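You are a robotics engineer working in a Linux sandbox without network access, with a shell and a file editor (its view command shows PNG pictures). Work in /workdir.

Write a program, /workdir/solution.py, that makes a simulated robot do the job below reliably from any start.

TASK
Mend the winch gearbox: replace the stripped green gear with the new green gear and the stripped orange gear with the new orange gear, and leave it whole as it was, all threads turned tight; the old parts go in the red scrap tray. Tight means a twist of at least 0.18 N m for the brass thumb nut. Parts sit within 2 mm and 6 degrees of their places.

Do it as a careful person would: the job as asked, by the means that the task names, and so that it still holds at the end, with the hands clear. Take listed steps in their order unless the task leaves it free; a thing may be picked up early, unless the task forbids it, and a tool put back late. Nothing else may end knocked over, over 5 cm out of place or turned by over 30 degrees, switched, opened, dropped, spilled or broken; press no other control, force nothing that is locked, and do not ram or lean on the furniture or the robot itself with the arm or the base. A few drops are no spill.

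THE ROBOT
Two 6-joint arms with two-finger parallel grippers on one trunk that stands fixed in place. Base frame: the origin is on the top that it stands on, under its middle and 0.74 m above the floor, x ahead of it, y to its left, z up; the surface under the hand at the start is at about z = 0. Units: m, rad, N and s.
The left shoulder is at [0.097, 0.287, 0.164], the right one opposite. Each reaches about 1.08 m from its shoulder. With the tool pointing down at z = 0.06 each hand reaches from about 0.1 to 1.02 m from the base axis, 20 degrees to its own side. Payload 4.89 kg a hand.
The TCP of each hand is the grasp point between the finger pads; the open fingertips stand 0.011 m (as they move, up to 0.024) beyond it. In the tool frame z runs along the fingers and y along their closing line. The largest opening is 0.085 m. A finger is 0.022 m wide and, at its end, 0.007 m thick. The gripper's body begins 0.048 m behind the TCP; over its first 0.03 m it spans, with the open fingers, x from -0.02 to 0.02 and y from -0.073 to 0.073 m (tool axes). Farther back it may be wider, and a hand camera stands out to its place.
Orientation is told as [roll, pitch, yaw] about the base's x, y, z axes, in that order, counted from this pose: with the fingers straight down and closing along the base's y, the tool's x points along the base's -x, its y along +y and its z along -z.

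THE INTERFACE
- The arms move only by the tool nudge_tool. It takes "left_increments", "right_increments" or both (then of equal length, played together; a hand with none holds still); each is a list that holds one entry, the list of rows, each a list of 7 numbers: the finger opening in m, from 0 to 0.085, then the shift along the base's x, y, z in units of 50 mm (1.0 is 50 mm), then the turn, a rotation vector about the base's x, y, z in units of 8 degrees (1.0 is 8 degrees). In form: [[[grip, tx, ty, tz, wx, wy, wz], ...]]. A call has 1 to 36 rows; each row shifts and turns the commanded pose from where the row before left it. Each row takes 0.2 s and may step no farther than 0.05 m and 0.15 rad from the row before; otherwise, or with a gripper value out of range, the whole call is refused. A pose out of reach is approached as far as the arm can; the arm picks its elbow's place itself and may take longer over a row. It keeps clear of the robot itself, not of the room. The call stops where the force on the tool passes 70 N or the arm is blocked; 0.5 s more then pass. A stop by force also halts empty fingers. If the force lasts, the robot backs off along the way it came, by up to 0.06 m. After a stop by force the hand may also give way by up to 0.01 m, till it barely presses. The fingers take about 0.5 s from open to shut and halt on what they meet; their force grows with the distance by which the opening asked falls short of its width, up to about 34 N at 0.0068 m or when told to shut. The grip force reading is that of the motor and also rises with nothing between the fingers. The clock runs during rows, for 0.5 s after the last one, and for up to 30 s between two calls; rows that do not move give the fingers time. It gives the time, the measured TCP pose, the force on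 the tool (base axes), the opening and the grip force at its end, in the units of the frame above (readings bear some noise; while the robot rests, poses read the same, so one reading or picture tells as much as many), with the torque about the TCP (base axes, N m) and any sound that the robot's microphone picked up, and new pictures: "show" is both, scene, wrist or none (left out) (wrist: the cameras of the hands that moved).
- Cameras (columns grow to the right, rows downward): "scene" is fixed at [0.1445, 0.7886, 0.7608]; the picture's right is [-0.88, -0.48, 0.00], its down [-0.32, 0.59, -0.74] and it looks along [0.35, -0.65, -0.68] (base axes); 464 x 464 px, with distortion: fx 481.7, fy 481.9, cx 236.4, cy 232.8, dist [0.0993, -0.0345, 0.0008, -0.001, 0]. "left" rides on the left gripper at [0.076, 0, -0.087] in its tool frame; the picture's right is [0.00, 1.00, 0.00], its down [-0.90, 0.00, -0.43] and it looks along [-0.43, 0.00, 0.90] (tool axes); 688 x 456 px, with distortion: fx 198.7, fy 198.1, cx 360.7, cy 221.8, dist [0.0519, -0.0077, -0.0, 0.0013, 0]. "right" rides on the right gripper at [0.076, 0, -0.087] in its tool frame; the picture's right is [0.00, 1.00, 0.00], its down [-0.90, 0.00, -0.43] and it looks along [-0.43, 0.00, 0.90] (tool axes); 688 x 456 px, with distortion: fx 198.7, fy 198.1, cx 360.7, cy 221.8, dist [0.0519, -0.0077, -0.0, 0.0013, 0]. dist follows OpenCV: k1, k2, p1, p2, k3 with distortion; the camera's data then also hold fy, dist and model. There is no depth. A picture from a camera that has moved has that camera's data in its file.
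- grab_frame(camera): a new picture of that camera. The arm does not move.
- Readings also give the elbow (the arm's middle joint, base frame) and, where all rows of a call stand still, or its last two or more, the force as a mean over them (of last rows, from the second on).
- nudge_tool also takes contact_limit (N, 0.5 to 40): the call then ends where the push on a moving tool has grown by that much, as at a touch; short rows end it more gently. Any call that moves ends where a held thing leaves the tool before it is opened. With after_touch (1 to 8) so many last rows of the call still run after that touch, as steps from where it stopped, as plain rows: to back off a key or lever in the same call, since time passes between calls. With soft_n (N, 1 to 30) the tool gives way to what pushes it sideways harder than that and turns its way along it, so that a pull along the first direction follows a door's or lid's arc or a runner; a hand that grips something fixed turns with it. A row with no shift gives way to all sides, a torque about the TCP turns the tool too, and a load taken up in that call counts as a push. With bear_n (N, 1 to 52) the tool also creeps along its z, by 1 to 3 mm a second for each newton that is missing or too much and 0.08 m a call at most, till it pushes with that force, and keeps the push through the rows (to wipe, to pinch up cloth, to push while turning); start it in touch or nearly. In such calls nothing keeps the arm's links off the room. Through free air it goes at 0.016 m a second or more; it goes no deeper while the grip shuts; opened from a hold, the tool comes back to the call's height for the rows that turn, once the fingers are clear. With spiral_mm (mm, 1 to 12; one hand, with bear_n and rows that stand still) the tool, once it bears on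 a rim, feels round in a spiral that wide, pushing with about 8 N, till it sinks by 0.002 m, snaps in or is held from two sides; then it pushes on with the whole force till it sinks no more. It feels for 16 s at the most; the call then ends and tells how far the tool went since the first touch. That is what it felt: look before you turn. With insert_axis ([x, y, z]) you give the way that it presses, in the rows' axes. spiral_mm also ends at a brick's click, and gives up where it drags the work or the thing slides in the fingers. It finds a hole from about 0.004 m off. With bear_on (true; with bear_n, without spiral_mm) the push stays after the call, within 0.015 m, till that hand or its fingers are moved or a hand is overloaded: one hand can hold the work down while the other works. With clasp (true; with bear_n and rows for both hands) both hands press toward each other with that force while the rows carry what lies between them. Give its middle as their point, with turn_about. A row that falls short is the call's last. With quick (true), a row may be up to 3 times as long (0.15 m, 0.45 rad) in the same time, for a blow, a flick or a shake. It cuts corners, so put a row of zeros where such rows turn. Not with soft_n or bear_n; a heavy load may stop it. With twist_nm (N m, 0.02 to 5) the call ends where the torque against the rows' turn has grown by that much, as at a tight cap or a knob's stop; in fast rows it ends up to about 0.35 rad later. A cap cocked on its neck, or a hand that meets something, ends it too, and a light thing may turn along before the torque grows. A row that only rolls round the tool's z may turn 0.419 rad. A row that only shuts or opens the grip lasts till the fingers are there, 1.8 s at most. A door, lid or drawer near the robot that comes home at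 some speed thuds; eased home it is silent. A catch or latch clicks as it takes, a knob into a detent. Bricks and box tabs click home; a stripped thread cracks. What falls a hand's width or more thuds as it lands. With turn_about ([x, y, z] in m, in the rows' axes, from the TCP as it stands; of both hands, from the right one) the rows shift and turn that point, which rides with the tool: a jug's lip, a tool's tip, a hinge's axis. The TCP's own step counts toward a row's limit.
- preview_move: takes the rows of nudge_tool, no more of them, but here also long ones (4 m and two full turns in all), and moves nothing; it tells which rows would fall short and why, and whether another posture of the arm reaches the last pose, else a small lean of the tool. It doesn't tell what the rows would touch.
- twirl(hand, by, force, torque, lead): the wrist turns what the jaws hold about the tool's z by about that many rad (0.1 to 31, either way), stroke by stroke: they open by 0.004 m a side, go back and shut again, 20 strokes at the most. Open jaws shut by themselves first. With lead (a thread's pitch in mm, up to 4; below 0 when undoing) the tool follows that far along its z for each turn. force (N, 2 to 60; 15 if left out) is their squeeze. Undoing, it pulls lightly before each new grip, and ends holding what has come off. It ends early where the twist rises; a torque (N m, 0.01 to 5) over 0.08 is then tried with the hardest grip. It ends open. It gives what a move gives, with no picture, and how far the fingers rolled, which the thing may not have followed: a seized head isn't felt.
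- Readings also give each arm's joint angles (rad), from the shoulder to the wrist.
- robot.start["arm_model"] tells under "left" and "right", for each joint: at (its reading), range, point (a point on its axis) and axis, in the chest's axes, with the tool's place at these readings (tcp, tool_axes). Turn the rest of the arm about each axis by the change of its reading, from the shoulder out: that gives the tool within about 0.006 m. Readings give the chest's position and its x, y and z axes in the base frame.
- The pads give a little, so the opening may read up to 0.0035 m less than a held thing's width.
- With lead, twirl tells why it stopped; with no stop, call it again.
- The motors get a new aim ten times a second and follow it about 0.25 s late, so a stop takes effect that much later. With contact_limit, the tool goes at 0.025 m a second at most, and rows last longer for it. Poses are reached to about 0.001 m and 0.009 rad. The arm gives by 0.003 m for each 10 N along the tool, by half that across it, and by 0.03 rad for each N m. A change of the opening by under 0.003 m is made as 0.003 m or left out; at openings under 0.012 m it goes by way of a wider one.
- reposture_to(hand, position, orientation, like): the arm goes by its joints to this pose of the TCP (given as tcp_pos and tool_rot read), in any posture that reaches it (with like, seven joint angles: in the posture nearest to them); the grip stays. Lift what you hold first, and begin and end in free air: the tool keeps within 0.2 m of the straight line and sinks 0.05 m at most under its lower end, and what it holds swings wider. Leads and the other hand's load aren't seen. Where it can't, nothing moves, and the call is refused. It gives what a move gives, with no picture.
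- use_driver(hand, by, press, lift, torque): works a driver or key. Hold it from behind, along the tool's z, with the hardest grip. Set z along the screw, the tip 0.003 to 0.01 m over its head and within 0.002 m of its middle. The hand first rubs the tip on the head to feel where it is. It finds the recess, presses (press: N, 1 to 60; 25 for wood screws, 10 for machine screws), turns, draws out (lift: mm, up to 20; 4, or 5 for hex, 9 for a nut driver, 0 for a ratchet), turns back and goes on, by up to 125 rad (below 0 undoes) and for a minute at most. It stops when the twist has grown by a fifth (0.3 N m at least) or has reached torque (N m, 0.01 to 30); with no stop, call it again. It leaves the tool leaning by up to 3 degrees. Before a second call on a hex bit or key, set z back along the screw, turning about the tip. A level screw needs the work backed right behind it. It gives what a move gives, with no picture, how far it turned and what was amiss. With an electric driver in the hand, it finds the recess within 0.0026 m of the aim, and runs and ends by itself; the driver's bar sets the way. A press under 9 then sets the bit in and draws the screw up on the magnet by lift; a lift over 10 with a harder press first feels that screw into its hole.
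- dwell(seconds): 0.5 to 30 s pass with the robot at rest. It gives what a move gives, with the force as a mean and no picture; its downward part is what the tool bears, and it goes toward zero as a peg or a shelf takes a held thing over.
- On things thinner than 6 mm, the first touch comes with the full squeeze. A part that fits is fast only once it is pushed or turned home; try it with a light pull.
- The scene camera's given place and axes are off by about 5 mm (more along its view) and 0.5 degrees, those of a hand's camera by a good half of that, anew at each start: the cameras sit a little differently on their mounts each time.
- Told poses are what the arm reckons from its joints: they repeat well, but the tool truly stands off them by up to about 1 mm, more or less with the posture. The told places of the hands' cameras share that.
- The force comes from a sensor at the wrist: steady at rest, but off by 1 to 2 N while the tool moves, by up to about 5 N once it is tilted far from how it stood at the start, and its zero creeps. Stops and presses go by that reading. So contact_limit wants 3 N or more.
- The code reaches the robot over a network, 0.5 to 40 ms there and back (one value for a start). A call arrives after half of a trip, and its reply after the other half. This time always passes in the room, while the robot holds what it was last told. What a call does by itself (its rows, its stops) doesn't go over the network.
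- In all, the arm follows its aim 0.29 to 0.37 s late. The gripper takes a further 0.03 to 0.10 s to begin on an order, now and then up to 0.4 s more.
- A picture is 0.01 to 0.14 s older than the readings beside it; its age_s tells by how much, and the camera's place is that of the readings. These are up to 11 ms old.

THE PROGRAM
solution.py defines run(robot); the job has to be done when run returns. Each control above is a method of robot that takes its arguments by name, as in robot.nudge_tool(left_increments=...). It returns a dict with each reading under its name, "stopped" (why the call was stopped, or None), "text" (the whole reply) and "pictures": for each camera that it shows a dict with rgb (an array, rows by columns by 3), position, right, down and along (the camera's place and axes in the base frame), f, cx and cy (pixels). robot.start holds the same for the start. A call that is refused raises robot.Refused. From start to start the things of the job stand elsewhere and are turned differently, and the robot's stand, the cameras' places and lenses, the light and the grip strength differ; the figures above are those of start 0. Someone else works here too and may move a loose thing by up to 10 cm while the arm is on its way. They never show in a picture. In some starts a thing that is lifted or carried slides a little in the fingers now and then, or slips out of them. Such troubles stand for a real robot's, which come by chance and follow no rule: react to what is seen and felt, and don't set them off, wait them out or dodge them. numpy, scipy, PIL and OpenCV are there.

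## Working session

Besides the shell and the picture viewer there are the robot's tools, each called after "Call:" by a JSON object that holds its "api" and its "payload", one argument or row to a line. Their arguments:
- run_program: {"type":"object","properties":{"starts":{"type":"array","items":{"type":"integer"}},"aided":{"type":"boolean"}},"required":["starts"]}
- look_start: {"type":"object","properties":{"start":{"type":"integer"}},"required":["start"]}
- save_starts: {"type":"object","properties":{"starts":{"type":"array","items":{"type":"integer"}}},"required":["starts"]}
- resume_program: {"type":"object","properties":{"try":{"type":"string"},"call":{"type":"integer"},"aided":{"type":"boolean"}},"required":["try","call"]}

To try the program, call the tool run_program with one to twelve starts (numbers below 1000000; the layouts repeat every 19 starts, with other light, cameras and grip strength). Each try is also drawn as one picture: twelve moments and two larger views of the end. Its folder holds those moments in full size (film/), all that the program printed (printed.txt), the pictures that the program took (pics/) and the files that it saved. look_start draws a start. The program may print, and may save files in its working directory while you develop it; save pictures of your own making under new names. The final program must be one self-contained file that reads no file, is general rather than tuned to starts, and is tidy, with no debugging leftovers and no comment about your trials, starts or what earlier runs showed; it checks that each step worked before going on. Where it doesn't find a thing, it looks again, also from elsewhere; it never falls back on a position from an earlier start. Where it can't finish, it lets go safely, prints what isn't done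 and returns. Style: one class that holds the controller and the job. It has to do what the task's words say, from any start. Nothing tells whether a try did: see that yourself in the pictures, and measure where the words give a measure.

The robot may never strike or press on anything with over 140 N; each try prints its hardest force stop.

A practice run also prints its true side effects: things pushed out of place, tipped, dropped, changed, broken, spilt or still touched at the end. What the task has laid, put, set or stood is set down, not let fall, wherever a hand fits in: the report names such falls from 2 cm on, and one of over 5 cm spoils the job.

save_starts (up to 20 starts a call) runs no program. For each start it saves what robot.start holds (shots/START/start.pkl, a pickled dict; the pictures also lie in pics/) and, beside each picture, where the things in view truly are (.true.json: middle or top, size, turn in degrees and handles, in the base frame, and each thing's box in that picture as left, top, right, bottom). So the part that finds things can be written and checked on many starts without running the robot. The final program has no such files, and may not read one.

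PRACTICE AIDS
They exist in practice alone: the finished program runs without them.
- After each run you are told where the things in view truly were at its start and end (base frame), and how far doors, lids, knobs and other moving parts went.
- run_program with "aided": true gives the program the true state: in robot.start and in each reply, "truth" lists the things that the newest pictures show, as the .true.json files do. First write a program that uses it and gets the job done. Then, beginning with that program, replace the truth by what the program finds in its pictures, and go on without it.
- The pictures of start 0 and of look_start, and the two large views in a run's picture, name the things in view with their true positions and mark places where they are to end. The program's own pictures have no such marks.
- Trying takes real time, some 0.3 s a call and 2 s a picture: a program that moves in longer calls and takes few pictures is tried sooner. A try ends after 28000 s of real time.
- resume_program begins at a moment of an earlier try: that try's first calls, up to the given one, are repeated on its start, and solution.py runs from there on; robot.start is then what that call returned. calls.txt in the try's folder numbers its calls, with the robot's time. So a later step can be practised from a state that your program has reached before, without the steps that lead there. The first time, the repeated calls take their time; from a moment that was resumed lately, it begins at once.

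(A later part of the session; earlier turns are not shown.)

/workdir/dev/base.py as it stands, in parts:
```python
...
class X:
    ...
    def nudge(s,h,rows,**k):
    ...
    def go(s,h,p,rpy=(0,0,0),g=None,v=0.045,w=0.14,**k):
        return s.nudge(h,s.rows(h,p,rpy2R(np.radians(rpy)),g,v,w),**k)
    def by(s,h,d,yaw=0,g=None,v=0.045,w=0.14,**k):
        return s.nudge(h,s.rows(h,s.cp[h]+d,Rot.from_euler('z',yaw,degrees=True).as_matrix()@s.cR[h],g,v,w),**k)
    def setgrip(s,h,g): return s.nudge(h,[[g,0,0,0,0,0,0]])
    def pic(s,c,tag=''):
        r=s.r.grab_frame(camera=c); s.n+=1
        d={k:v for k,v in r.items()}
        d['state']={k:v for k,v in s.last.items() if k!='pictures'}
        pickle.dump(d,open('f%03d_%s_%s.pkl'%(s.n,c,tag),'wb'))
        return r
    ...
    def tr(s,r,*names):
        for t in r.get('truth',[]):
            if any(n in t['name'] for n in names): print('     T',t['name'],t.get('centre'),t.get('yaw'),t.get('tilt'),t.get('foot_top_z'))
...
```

```bash
cd /workdir; d=$(ls -d runs/* | tail -1); cat $d/printed.txt | cut -c1-150 | awk '/T brass/{printf "%s", substr($0,22); n++; if(n%2==0)print ""; next}{print}' | sed -n '3,12p;28,40p;47,54p;70,130p'; ls $d
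```

```text
 t=5.8 r [0.3297, 0.1744, 0.1499] [-0.002, 0.0, 0.7] F [0.1, 0.3, 0.5] M [-0.03, 0.01, 0.0] op 0.0343 0.0 
 t=7.6 r [0.33, 0.1742, 0.0981] [0.0, -0.004, 0.698] F [-0.2, -0.9, -0.5] M [0.12, -0.03, 0.0] op 0.0343 0.0 
 t=14.7 r [0.3306, 0.1742, 0.0987] [-0.002, 0.002, 0.698] F [-0.3, 0.2, 0.1] M [-0.02, -0.03, -0.02] op 0.0316 0.0 
t [0.33, 0.174, 0.079] 107.0 0 [0.071, 0.086]t [0.33, -0.005, 0.078] -90.0 0 [0.071, 0.086]
 t=15.6 r [0.3299, 0.1739, 0.0987] [-0.001, 0.0, 0.7] F [1.5, 0.8, 0.2] M [0.0, -0.03, 0.03] op 0.0316 0.3 
 t=22.6 r [0.3296, 0.1743, 0.0992] [-0.002, -0.002, 0.692] F [0.7, 0.0, -0.1] M [0.03, -0.05, 0.01] op 0.0313 0.7 
t [0.33, 0.174, 0.079] -56.0 0 [0.072, 0.087]t [0.33, -0.005, 0.078] -90.0 0 [0.071, 0.086]
 t=23.5 r [0.3296, 0.1742, 0.0992] [0.007, -0.003, 0.703] F [0.1, 0.9, -0.1] M [-0.11, 0.02, -0.01] op 0.0313 0.1 
 t=30.6 r [0.3305, 0.1736, 0.0999] [0.003, 0.002, 0.7] F [0.1, -0.7, -0.1] M [0.11, 0.01, -0.01] op 0.0316 0.0 
 t=31.5 r [0.3299, 0.1745, 0.0987] [0.004, 0.002, 0.702] F [-0.5, -0.4, -0.2] M [0.07, -0.07, -0.01] op 0.0316 0.1 
 t=93.7 r [0.33, 0.1734, 0.1038] [0.0, -0.007, 0.698] F [1.7, 0.2, 0.6] M [0.04, 0.01, 0.03] op 0.0313 0.5 
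t [0.33, 0.174, 0.084] -88.0 0 [0.077, 0.092]t [0.33, -0.005, 0.078] -89.0 0 [0.071, 0.086]
 t=94.6 r [0.3295, 0.1742, 0.1037] [0.001, 0.002, 0.7] F [0.4, -0.2, 0.2] M [0.02, 0.04, 0.0] op 0.0313 0.0 
 t=96.3 r [0.3295, 0.1742, 0.1037] [0.001, 0.002, 0.7] F [0.3, -0.1, 0.0] M [0.0, 0.03, 0.0] op 0.0257 19.0 
 t=97.8 r [0.3296, 0.1742, 0.1037] [0.003, 0.0, 2.267] F [0.3, -0.8, 0.2] M [0.08, 0.03, -0.01] op 0.0257 19.9 
 t=100.5 r [0.3295, 0.1745, 0.1138] [0.003, 0.0, 2.265] F [0.6, 0.1, -0.8] M [-0.02, 0.09, -0.03] op 0.0257 19.9 
t [0.33, 0.174, 0.095] 2.0 1 [0.087, 0.102]t [0.33, -0.005, 0.078] -89.0 0 [0.071, 0.086]
 t=101.4 r [0.3296, 0.1745, 0.1391] [0.005, 0.0, 2.265] F [-0.1, -0.1, 0.0] M [0.01, -0.02, -0.02] op 0.0257 20.5 
 t=103.0 r [0.1999, 0.0508, 0.1403] [-0.002, 0.006, 1.571] F [0.4, 0.2, -0.2] M [-0.04, 0.06, -0.01] op 0.0257 19.9 
 t=104.5 r [0.1998, 0.0502, 0.035] [0.0, 0.007, 1.571] F [0.4, 0.0, -0.2] M [-0.01, 0.06, -0.01] op 0.0257 20.1 
 t=106.3 r [0.2, 0.0502, 0.0269] [-0.002, 0.005, 1.571] F [0.3, 0.4, 0.9] M [0.02, 0.04, 0.0] op 0.0257 19.8 STOP:stopped in row 7 (right hand): the f
 t=107.4 r [0.1999, 0.0501, 0.0268] [-0.002, 0.005, 1.571] F [0.4, 0.0, 0.2] M [0.01, 0.05, -0.01] op 0.0399 0.0 
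 t=108.7 r [0.2001, 0.0505, 0.1396] [-0.002, 0.004, 1.571] F [0.5, -1.0, 0.1] M [0.13, 0.08, -0.03] op 0.0399 0.1 
t [0.201, 0.05, 0.008] -38.0 0 [0.0, 0.015]t [0.33, -0.005, 0.08] -48.0 0 [0.072, 0.087]
 t=129.3 r [0.3303, -0.005, 0.0989] [0.0, -0.002, 0.698] F [-0.1, 0.0, -0.3] M [0.0, -0.01, -0.02] op 0.0308 0.0 
 t=136.8 r [0.3296, -0.0049, 0.0996] [0.0, 0.003, 0.698] F [-0.1, -0.1, -0.3] M [0.0, -0.02, -0.03] op 0.0313 0.0 
 t=137.6 r [0.3296, -0.0049, 0.0996] [0.0, 0.004, 0.7] F [-0.2, -0.2, -0.3] M [0.02, -0.03, -0.03] op 0.0313 0.0 
 t=145.1 r [0.3298, -0.0052, 0.1] [0.0, -0.002, 0.7] F [0.2, 0.3, 0.5] M [-0.06, 0.02, -0.03] op 0.0316 0.1 
 t=146.0 r [0.3298, -0.0053, 0.1] [0.0, -0.002, 0.702] F [0.4, 0.4, 0.5] M [-0.07, 0.05, -0.03] op 0.0316 0.1 
 t=153.4 r [0.3306, -0.0049, 0.1016] [0.003, 0.002, 0.693] F [0.2, -0.6, 0.4] M [0.08, 0.02, -0.02] op 0.0308 0.1 
 t=154.3 r [0.3296, -0.0053, 0.0998] [0.004, 0.001, 0.703] F [0.2, -0.8, 0.1] M [0.1, 0.04, -0.02] op 0.0308 0.0 
 t=207.2 r [0.3298, -0.0053, 0.1043] [0.004, 0.0, 2.278] F [1.0, -0.3, 0.1] M [0.03, 0.12, -0.02] op 0.0252 20.1 
 t=209.8 r [0.3305, -0.0049, 0.1139] [0.004, 0.0, 2.276] F [-0.2, 0.0, -0.8] M [-0.01, -0.03, -0.03] op 0.0252 20.0 
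t [0.201, 0.05, 0.008] -38.0 0 [0.0, 0.015]t [0.331, -0.005, 0.094] 39.0 0 [0.086, 0.102]
 t=210.7 r [0.3305, -0.0049, 0.1395] [0.004, 0.0, 2.276] F [-0.2, -0.3, -0.6] M [0.02, -0.04, -0.02] op 0.0252 19.6 
 t=212.4 r [0.1999, -0.02, 0.1403] [0.002, 0.0, 1.574] F [0.1, 0.2, -0.7] M [-0.03, 0.02, -0.02] op 0.0252 20.2 
 t=213.9 r [0.2001, -0.0208, 0.0351] [-0.001, 0.0, 1.574] F [0.0, -0.5, -0.4] M [0.07, 0.0, 0.0] op 0.0252 20.1 
 t=215.7 r [0.1998, -0.0209, 0.0275] [-0.002, 0.0, 1.572] F [0.4, -0.1, 0.6] M [0.01, 0.05, 0.01] op 0.0252 19.7 STOP:stopped in row 7 (right hand): t
 t=216.8 r [0.1998, -0.0209, 0.0274] [-0.002, 0.0, 1.572] F [0.3, -0.3, -0.1] M [0.04, 0.04, 0.01] op 0.0405 0.1 
 t=218.1 r [0.2003, -0.0203, 0.1401] [-0.002, -0.002, 1.572] F [0.1, -0.6, -0.4] M [0.08, 0.01, -0.01] op 0.0405 0.1 
 t=219.7 r [0.3303, 0.1326, 0.1397] [0.005, 0.005, 1.574] F [-0.1, -0.2, -0.1] M [0.03, -0.03, -0.02] op 0.0304 0.1 
     T bearing bar [0.33, 0.085, 0.076] -90.0 0 [0.066, 0.086]
 t=221.4 r [0.3304, 0.1323, 0.0976] [0.003, 0.002, 1.575] F [0.5, 0.0, 0.2] M [0.0, 0.05, 0.0] op 0.0304 0.0 
     T bearing bar [0.33, 0.085, 0.076] -90.0 0 [0.066, 0.086]
 t=222.5 r [0.3303, 0.1322, 0.0975] [0.005, 0.002, 1.575] F [0.3, -0.5, 0.2] M [0.12, 0.05, 0.0] op 0.0121 33.4 
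     T bearing bar [0.331, 0.084, 0.076] -90.0 0 [0.066, 0.086]
 t=223.8 r [0.3301, 0.1324, 0.101] [0.003, 0.0, 1.575] F [-0.2, -0.2, -1.6] M [0.06, -0.04, -0.02] op 0.0121 33.7 
 t=225.0 r [0.3302, 0.1324, 0.105] [0.003, 0.0, 1.575] F [0.0, -0.2, -1.4] M [0.06, -0.01, -0.03] op 0.0121 33.4 
 t=226.3 r [0.3301, 0.1325, 0.1089] [0.003, 0.0, 1.575] F [0.0, -0.8, -1.6] M [0.16, 0.0, -0.03] op 0.0121 33.9 
 t=227.6 r [0.3299, 0.1324, 0.113] [0.003, 0.0, 1.575] F [-0.2, -0.8, -1.2] M [0.16, -0.04, -0.02] op 0.0121 33.2 
 t=228.8 r [0.33, 0.1328, 0.1173] [0.003, 0.0, 1.575] F [-0.3, -0.2, -1.3] M [0.06, -0.04, -0.02] op 0.0121 33.9 
     T bearing bar [0.331, 0.085, 0.096] -90.0 0 [0.085, 0.106]
 t=229.7 r [0.3301, 0.1326, 0.1395] [0.003, 0.0, 1.575] F [-0.1, 0.2, -1.0] M [0.02, -0.01, -0.02] op 0.0121 33.5 
     T bearing bar [0.331, 0.085, 0.118] -90.0 0 [0.108, 0.128]
 t=231.4 r [0.4098, -0.0409, 0.1395] [0.003, 0.0, 1.575] F [0.1, 0.0, -1.0] M [0.03, 0.01, -0.01] op 0.0121 33.3 
     T bearing bar [0.41, -0.089, 0.118] -90.0 0 [0.108, 0.128]
 t=232.9 r [0.4099, -0.0409, 0.0393] [0.003, 0.0, 1.575] F [0.5, -0.3, -0.6] M [0.08, 0.08, -0.01] op 0.0121 33.5 
 t=234.7 r [0.4105, -0.0403, 0.0316] [0.003, 0.0, 1.575] F [0.1, -0.3, 0.9] M [0.17, 0.01, -0.01] op 0.0121 33.1 STOP:stopped in row 7 (right hand): t
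 t=235.8 r [0.4105, -0.0403, 0.0316] [0.003, 0.0, 1.575] F [0.0, -0.4, 0.6] M [0.07, 0.0, 0.0] op 0.0399 0.0 
 t=237.1 r [0.4098, -0.0406, 0.1402] [0.003, 0.0, 1.575] F [0.2, -0.1, -0.5] M [0.01, 0.02, -0.03] op 0.0852 0.1 
     T bearing bar [0.411, -0.088, 0.01] -90.0 0 [0.0, 0.02]
 t=238.6 r [0.33, 0.0841, 0.1098] [0.003, 0.004, 1.575] F [-0.2, -0.6, -0.3] M [0.1, -0.03, -0.02] op 0.0852 0.0 
 t=239.7 r [0.3298, 0.1493, 0.1098] [0.005, 0.004, 1.575] F [0.0, -0.3, -0.6] M [0.04, -0.03, -0.01] op 0.0852 0.1 
 t=242.7 r [0.3302, 0.0833, 0.1097] [0.002, -0.002, 0.0] F [0.1, -0.1, -0.1] M [0.02, 0.02, -0.01] op 0.0852 0.0 
 t=244.4 r [0.2698, 0.0837, 0.1103] [0.0, -0.697, 0.002] F [-1.2, -0.3, -0.8] M [0.06, -0.25, 0.03] op 0.0852 0.0 
 t=247.7 r [0.33, 0.0292, 0.1101] [0.007, 0.0, -1.566] F [0.1, -0.3, -0.7] M [0.04, 0.01, -0.01] op 0.0852 0.1 
 t=250.8 r [0.3296, 0.0336, 0.1196] [0.002, 0.002, 0.007] F [0.2, -0.3, -0.4] M [0.05, 0.03, -0.03] op 0.0852 0.0 
 t=253.9 r [0.3298, 0.0338, 0.1195] [0.005, 0.002, 1.573] F [-0.2, -0.6, 0.1] M [0.08, -0.03, -0.02] op 0.0852 0.1 
calls.txt
f001_right_s.pkl
f002_right_s.pkl
f003_right_s.pkl
f004_right_s.pkl
f005_right_up.pkl
f006_right_s.pkl
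f007_right_s.pkl
f008_right_s.pkl
f009_right_s.pkl
f010_right_up.pkl
f011_right_bar.pkl
f012_right_bar.pkl
f013_right_bar.pkl
f014_right_bar.pkl
f015_right_bar.pkl
f016_right_bar.pkl
f017_right_bardown.pkl
f018_right_open.pkl
f019_right_open.pkl
f020_right_open.pkl
f021_right_open.pkl
f022_right_open.pkl
film
film.png
pics
printed.txt
solution.py
```

```bash
cd /workdir; d=runs/006_start0; python3 dev/mont.py $d/f01[134567]*.pkl -c 3 -z 1.9 -r 200,0,520,330; python3 dev/mont.py $d/f01[89]*.pkl $d/f02[01]*.pkl -c 2 -z 2.6 -r 190,40,530,300 -o /tmp/m2.png
```

```text
(no output)
```

View /tmp/m.png

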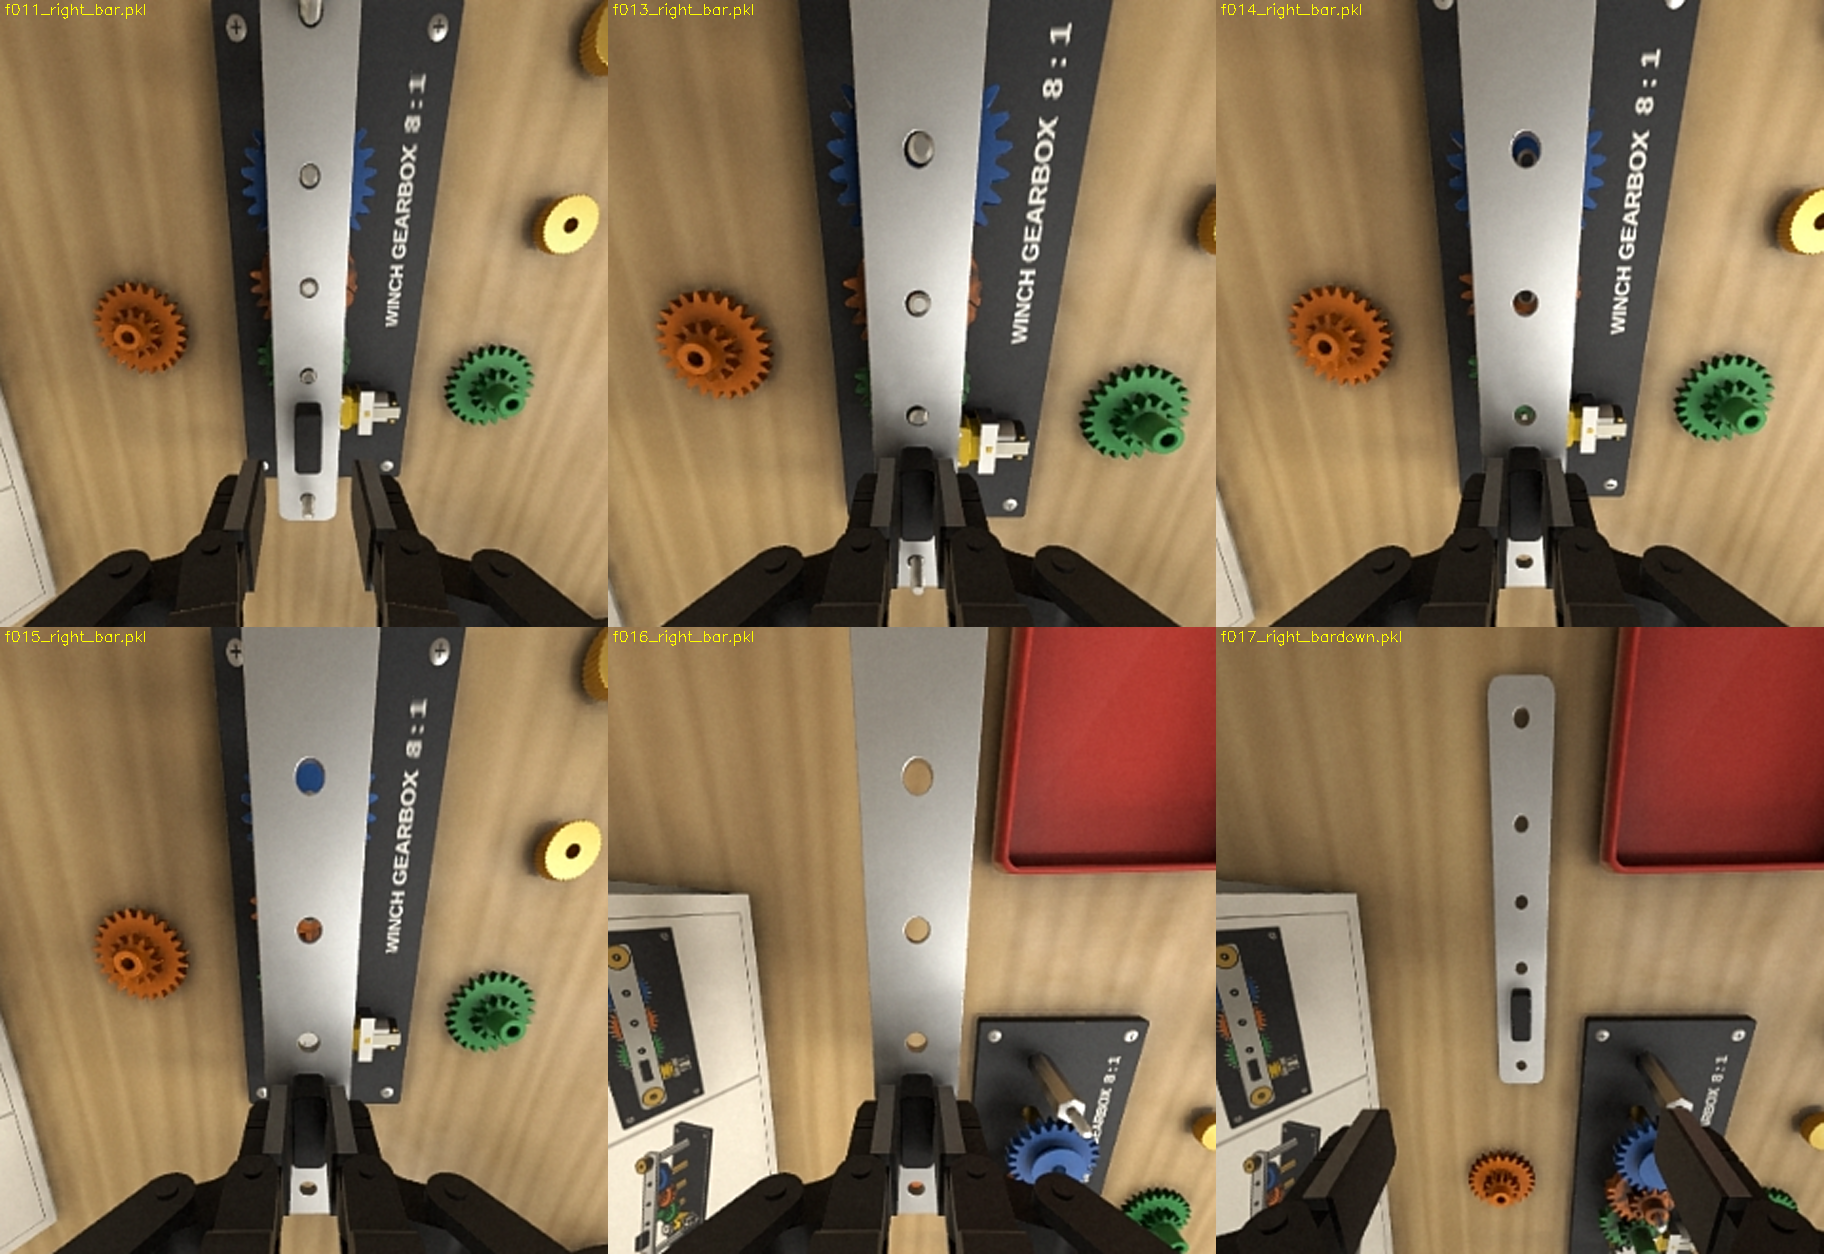

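View /tmp/m2.png

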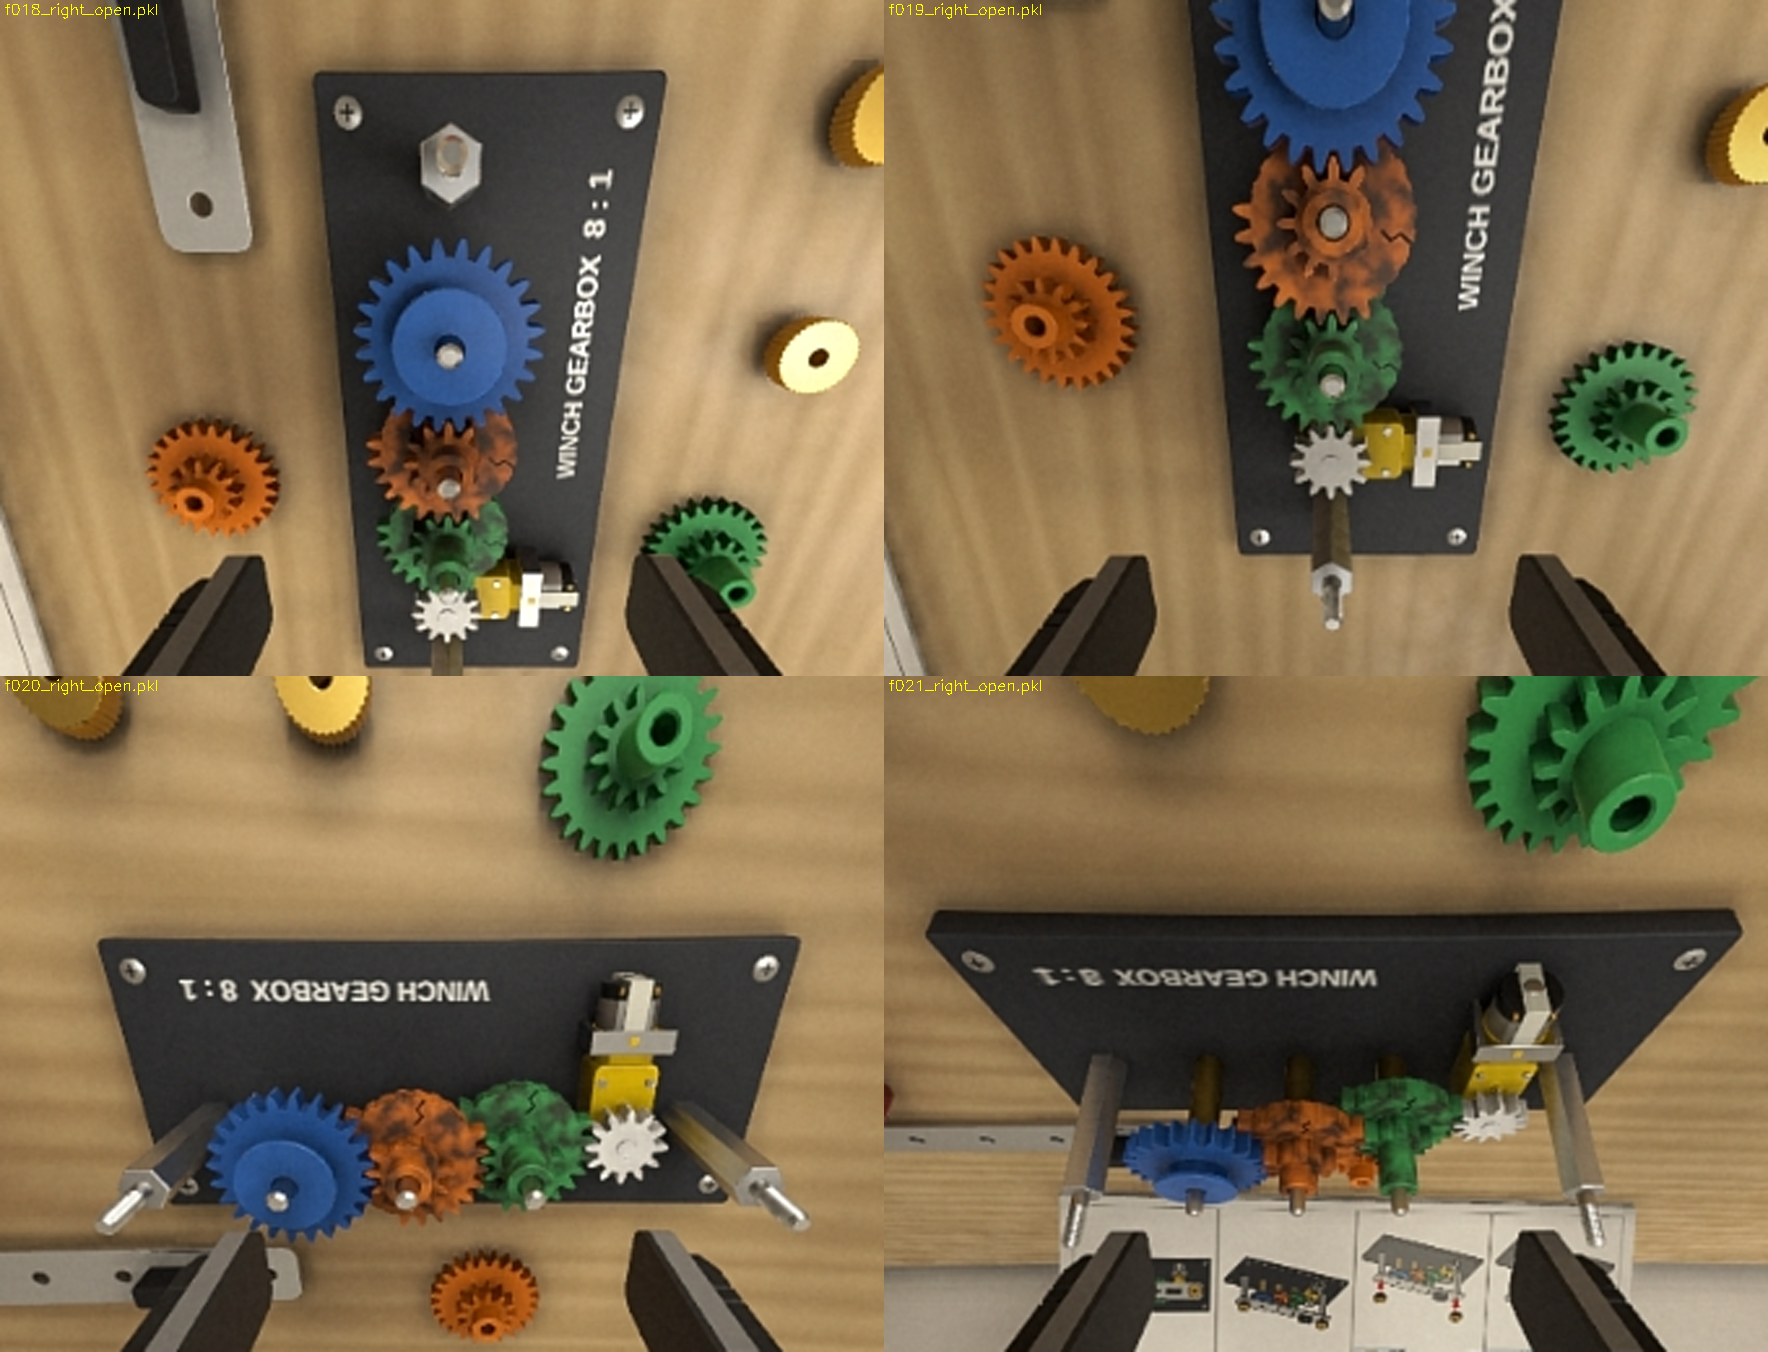

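```bash
cd /workdir; cat dev/base.py > solution.py; cat >> solution.py <<'EOF'
def run(robot):
    x=X(robot); h='right'; Y=(0,0,90)
    S={'blue':0.0354,'orange':0.0716,'green':0.1078}
    for name,park,zt in (('blue',[0.2,-0.10],0.0),('orange',[0.33,-0.17],0.004),('green',[0.33,-0.235],0.004)):
        y=S[name]; z=0.0815 if name!='green' else 0.0735
        x.go(h,[0.3297,y,0.12],Y,g=0.045 if name=='blue' else 0.03)
        x.go(h,[0.3297,y,z],Y,v=0.01)
        x.setgrip(h,0.0)
        x.tr(x.pic(h,name+'_on'),name)
        x.by(h,[0,0,0.05],v=0.005,contact_limit=10)
        x.tr(x.pic(h,name+'_up'),name)
        x.go(h,park+[0.135],Y)
        x.go(h,park+[0.07],Y,v=0.03)
        x.go(h,park+[0.02],Y,v=0.004,contact_limit=4)
        x.setgrip(h,0.05)
        x.go(h,park+[0.135],Y)
        x.tr(x.pic(h,name+'_parked'),name)
    for p,r in (([0.33,0.15,0.11],(0,0,90)),([0.33,0.084,0.11],(0,0,0)),([0.27,0.084,0.11],(0,-40,0)),([0.33,0.084,0.13],(0,0,0))):
        x.go(h,p,r); x.pic(h,'bare')
    for name,at,z in (('green',[0.217,0.138],0.0425),('orange',[0.426,0.102],0.0415),('blue',[0.2,-0.1],0.0325)):
        y=S[name]
        x.go(h,at+[0.135],Y,g=0.045)
        x.go(h,at+[z+0.03],Y); x.tr(x.pic(h,name+'_over'),name)
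        x.go(h,at+[z],Y,v=0.01)
        x.setgrip(h,0.0); x.tr(x.pic(h,name+'_grip'),name)
        x.go(h,at+[0.135],Y,v=0.03)
        x.go(h,[0.3297,y,0.135],Y)
        x.go(h,[0.3297,y,z+0.076],Y,v=0.01); x.tr(x.pic(h,name+'_hover'),name)
        x.go(h,[0.3297,y,0.06],Y,v=0.002,contact_limit=4); x.tr(x.pic(h,name+'_touch'),name)
        for i in range(10):
            x.nudge(h,[[0,0,0,0,0,0,2/8/2]]*2,bear_n=4)
        x.tr(x.pic(h,name+'_in'),name)
        x.setgrip(h,0.045)
        x.go(h,[0.3297,y,0.135],Y); x.tr(x.pic(h,name+'_done'),name)
EOF
```

```text
(no output)
```

Call:
{"api": "resume_program", "payload": {
  "try": "006_start0",
  "call": 111,
  "aided": true
}}

```text
start 0: the program ran to its end; ended at 382 s after 122 calls; force stops 0; side effects: none; picture: runs/007_start0/film.png
truly, at the start (base frame, m): bearing bar middle [0.33, 0.084, 0.076], turned -90.0 degrees; green gear middle [0.217, 0.138, 0.017], turned -49.0 degrees; orange gear middle [0.426, 0.102, 0.013], turned 177.0 degrees; blue gear middle [0.33, 0.035, 0.057], turned -90.0 degrees; brass thumb nut middle [0.33, 0.174, 0.078], turned -90.0 degrees; brass thumb nut middle [0.33, -0.005, 0.078], turned -90.0 degrees; stripped green gear middle [0.332, 0.108, 0.048], turned -90.0 degrees; stripped orange gear middle [0.332, 0.072, 0.053], turned -90.0 degrees; red scrap tray inside top [0.31, -0.2, 0.004], turned -90.0 degrees; gearbox leaflet middle [0.611, 0.098, 0.133], turned -94.0 degrees
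truly, at the end (base frame, m): bearing bar middle [0.411, -0.088, 0.01], turned -90.0 degrees; green gear middle [0.33, 0.108, 0.048], turned -27.0 degrees; orange gear middle [0.33, 0.072, 0.053], turned -170.0 degrees; blue gear middle [0.33, 0.035, 0.057], turned -76.0 degrees; brass thumb nut middle [0.201, 0.05, 0.008], turned -38.0 degrees; brass thumb nut middle [0.2, -0.021, 0.008], turned -1.0 degrees; stripped green gear middle [0.351, -0.225, 0.019], turned 166.0 degrees; stripped orange gear middle [0.333, -0.17, 0.017], turned -90.0 degrees; red scrap tray inside top [0.31, -0.2, 0.004], turned -90.0 degrees; red scrap tray middle [0.31, -0.2, 0.015], turned -90.0 degrees; gearbox leaflet middle [0.611, 0.098, 0.133], turned -94.0 degrees
[0.2005, -0.1005, 0.032] [-0.002, 0.005, 1.576] F [-0.4, -0.5, 0.5] M [0.08, -0.05, -0.01] op 0.0452 0.0 
 t=360.7 r [0.2005, -0.1005, 0.0321] [-0.004, 0.005, 1.576] F [-0.3, -0.8, 0.1] M [0.12, -0.05, -0.01] op 0.0287 33.2 
     T blue gear [0.201, -0.1, 0.008] -90.0 0 [0.0, 0.016]
 t=362.2 r [0.2002, -0.101, 0.1343] [-0.004, 0.005, 1.576] F [-0.1, -0.9, -0.1] M [0.15, -0.02, -0.04] op 0.0287 33.9 
 t=364.0 r [0.3299, 0.0351, 0.1338] [-0.004, 0.005, 1.576] F [-0.4, -0.2, -0.3] M [0.02, -0.06, -0.02] op 0.0287 33.5 
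 t=365.3 r [0.3297, 0.035, 0.1074] [-0.004, 0.005, 1.576] F [-0.1, -0.6, -0.1] M [0.09, -0.02, -0.02] op 0.0287 33.9 
     T blue gear [0.33, 0.035, 0.084] -90.0 0 [0.075, 0.092]
 t=368.3 r [0.3299, 0.035, 0.0879] [-0.004, 0.005, 1.576] F [0.0, -0.6, -0.6] M [-0.01, 0.04, -0.01] op 0.0287 33.6 STOP:stopped in row 13 (right hand): the force on the tool changed by as much as was asked; the commanded pose now 
     T blue gear [0.33, 0.035, 0.064] -90.0 2 [0.055, 0.073]
 t=369.4 r [0.3297, 0.035, 0.0857] [-0.002, 0.005, 1.604] F [-1.1, -1.0, -0.4] M [0.13, -0.06, 0.02] op 0.0287 33.5 
 t=370.5 r [0.3296, 0.0349, 0.0824] [-0.002, 0.005, 1.641] F [-0.2, -0.3, -0.6] M [0.05, -0.03, -0.01] op 0.0287 33.5 
 t=371.6 r [0.3297, 0.0349, 0.081] [-0.002, 0.007, 1.676] F [-1.6, -0.8, 3.9] M [0.01, -0.11, -0.02] op 0.0287 34.2 
 t=372.6 r [0.3298, 0.035, 0.081] [-0.002, 0.007, 1.71] F [-1.1, -1.2, 2.1] M [0.11, -0.09, -0.02] op 0.0287 33.9 
 t=373.7 r [0.3298, 0.0351, 0.081] [-0.001, 0.009, 1.744] F [-1.0, -1.4, 4.7] M [0.05, 0.01, -0.02] op 0.0287 33.5 
 t=374.7 r [0.33, 0.0351, 0.081] [-0.001, 0.005, 1.782] F [-1.1, -1.3, 5.1] M [0.01, 0.0, -0.05] op 0.0287 33.5 
 t=375.8 r [0.3301, 0.0351, 0.081] [-0.002, 0.007, 1.815] F [-1.3, -1.6, 5.2] M [0.05, -0.06, -0.09] op 0.0287 33.9 
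 t=376.9 r [0.33, 0.0351, 0.0809] [-0.005, 0.009, 1.843] F [-1.8, -1.2, 4.7] M [0.02, -0.07, -0.24] op 0.0287 34.0 
 t=377.9 r [0.3301, 0.035, 0.0809] [-0.002, 0.0, 1.875] F [-2.1, -1.5, 5.1] M [0.07, -0.13, -0.39] op 0.0292 33.6 
 t=379.0 r [0.33, 0.0349, 0.0808] [-0.005, 0.0, 1.902] F [-2.0, -2.1, 4.6] M [0.05, 0.0, -0.45] op 0.0292 33.7 
     T blue gear [0.331, 0.035, 0.057] -75.0 1 [0.048, 0.066]
 t=380.5 r [0.33, 0.0349, 0.0808] [-0.005, 0.0, 1.899] F [-0.4, -0.4, -0.3] M [0.05, -0.05, -0.02] op 0.0452 0.1 
 t=381.8 r [0.3292, 0.0359, 0.1336] [0.002, 0.0, 1.59] F [0.2, -0.6, -0.3] M [0.09, 0.03, -0.02] op 0.0452 0.0 
     T blue gear [0.33, 0.035, 0.057] -76.0 0 [0.049, 0.065]
```

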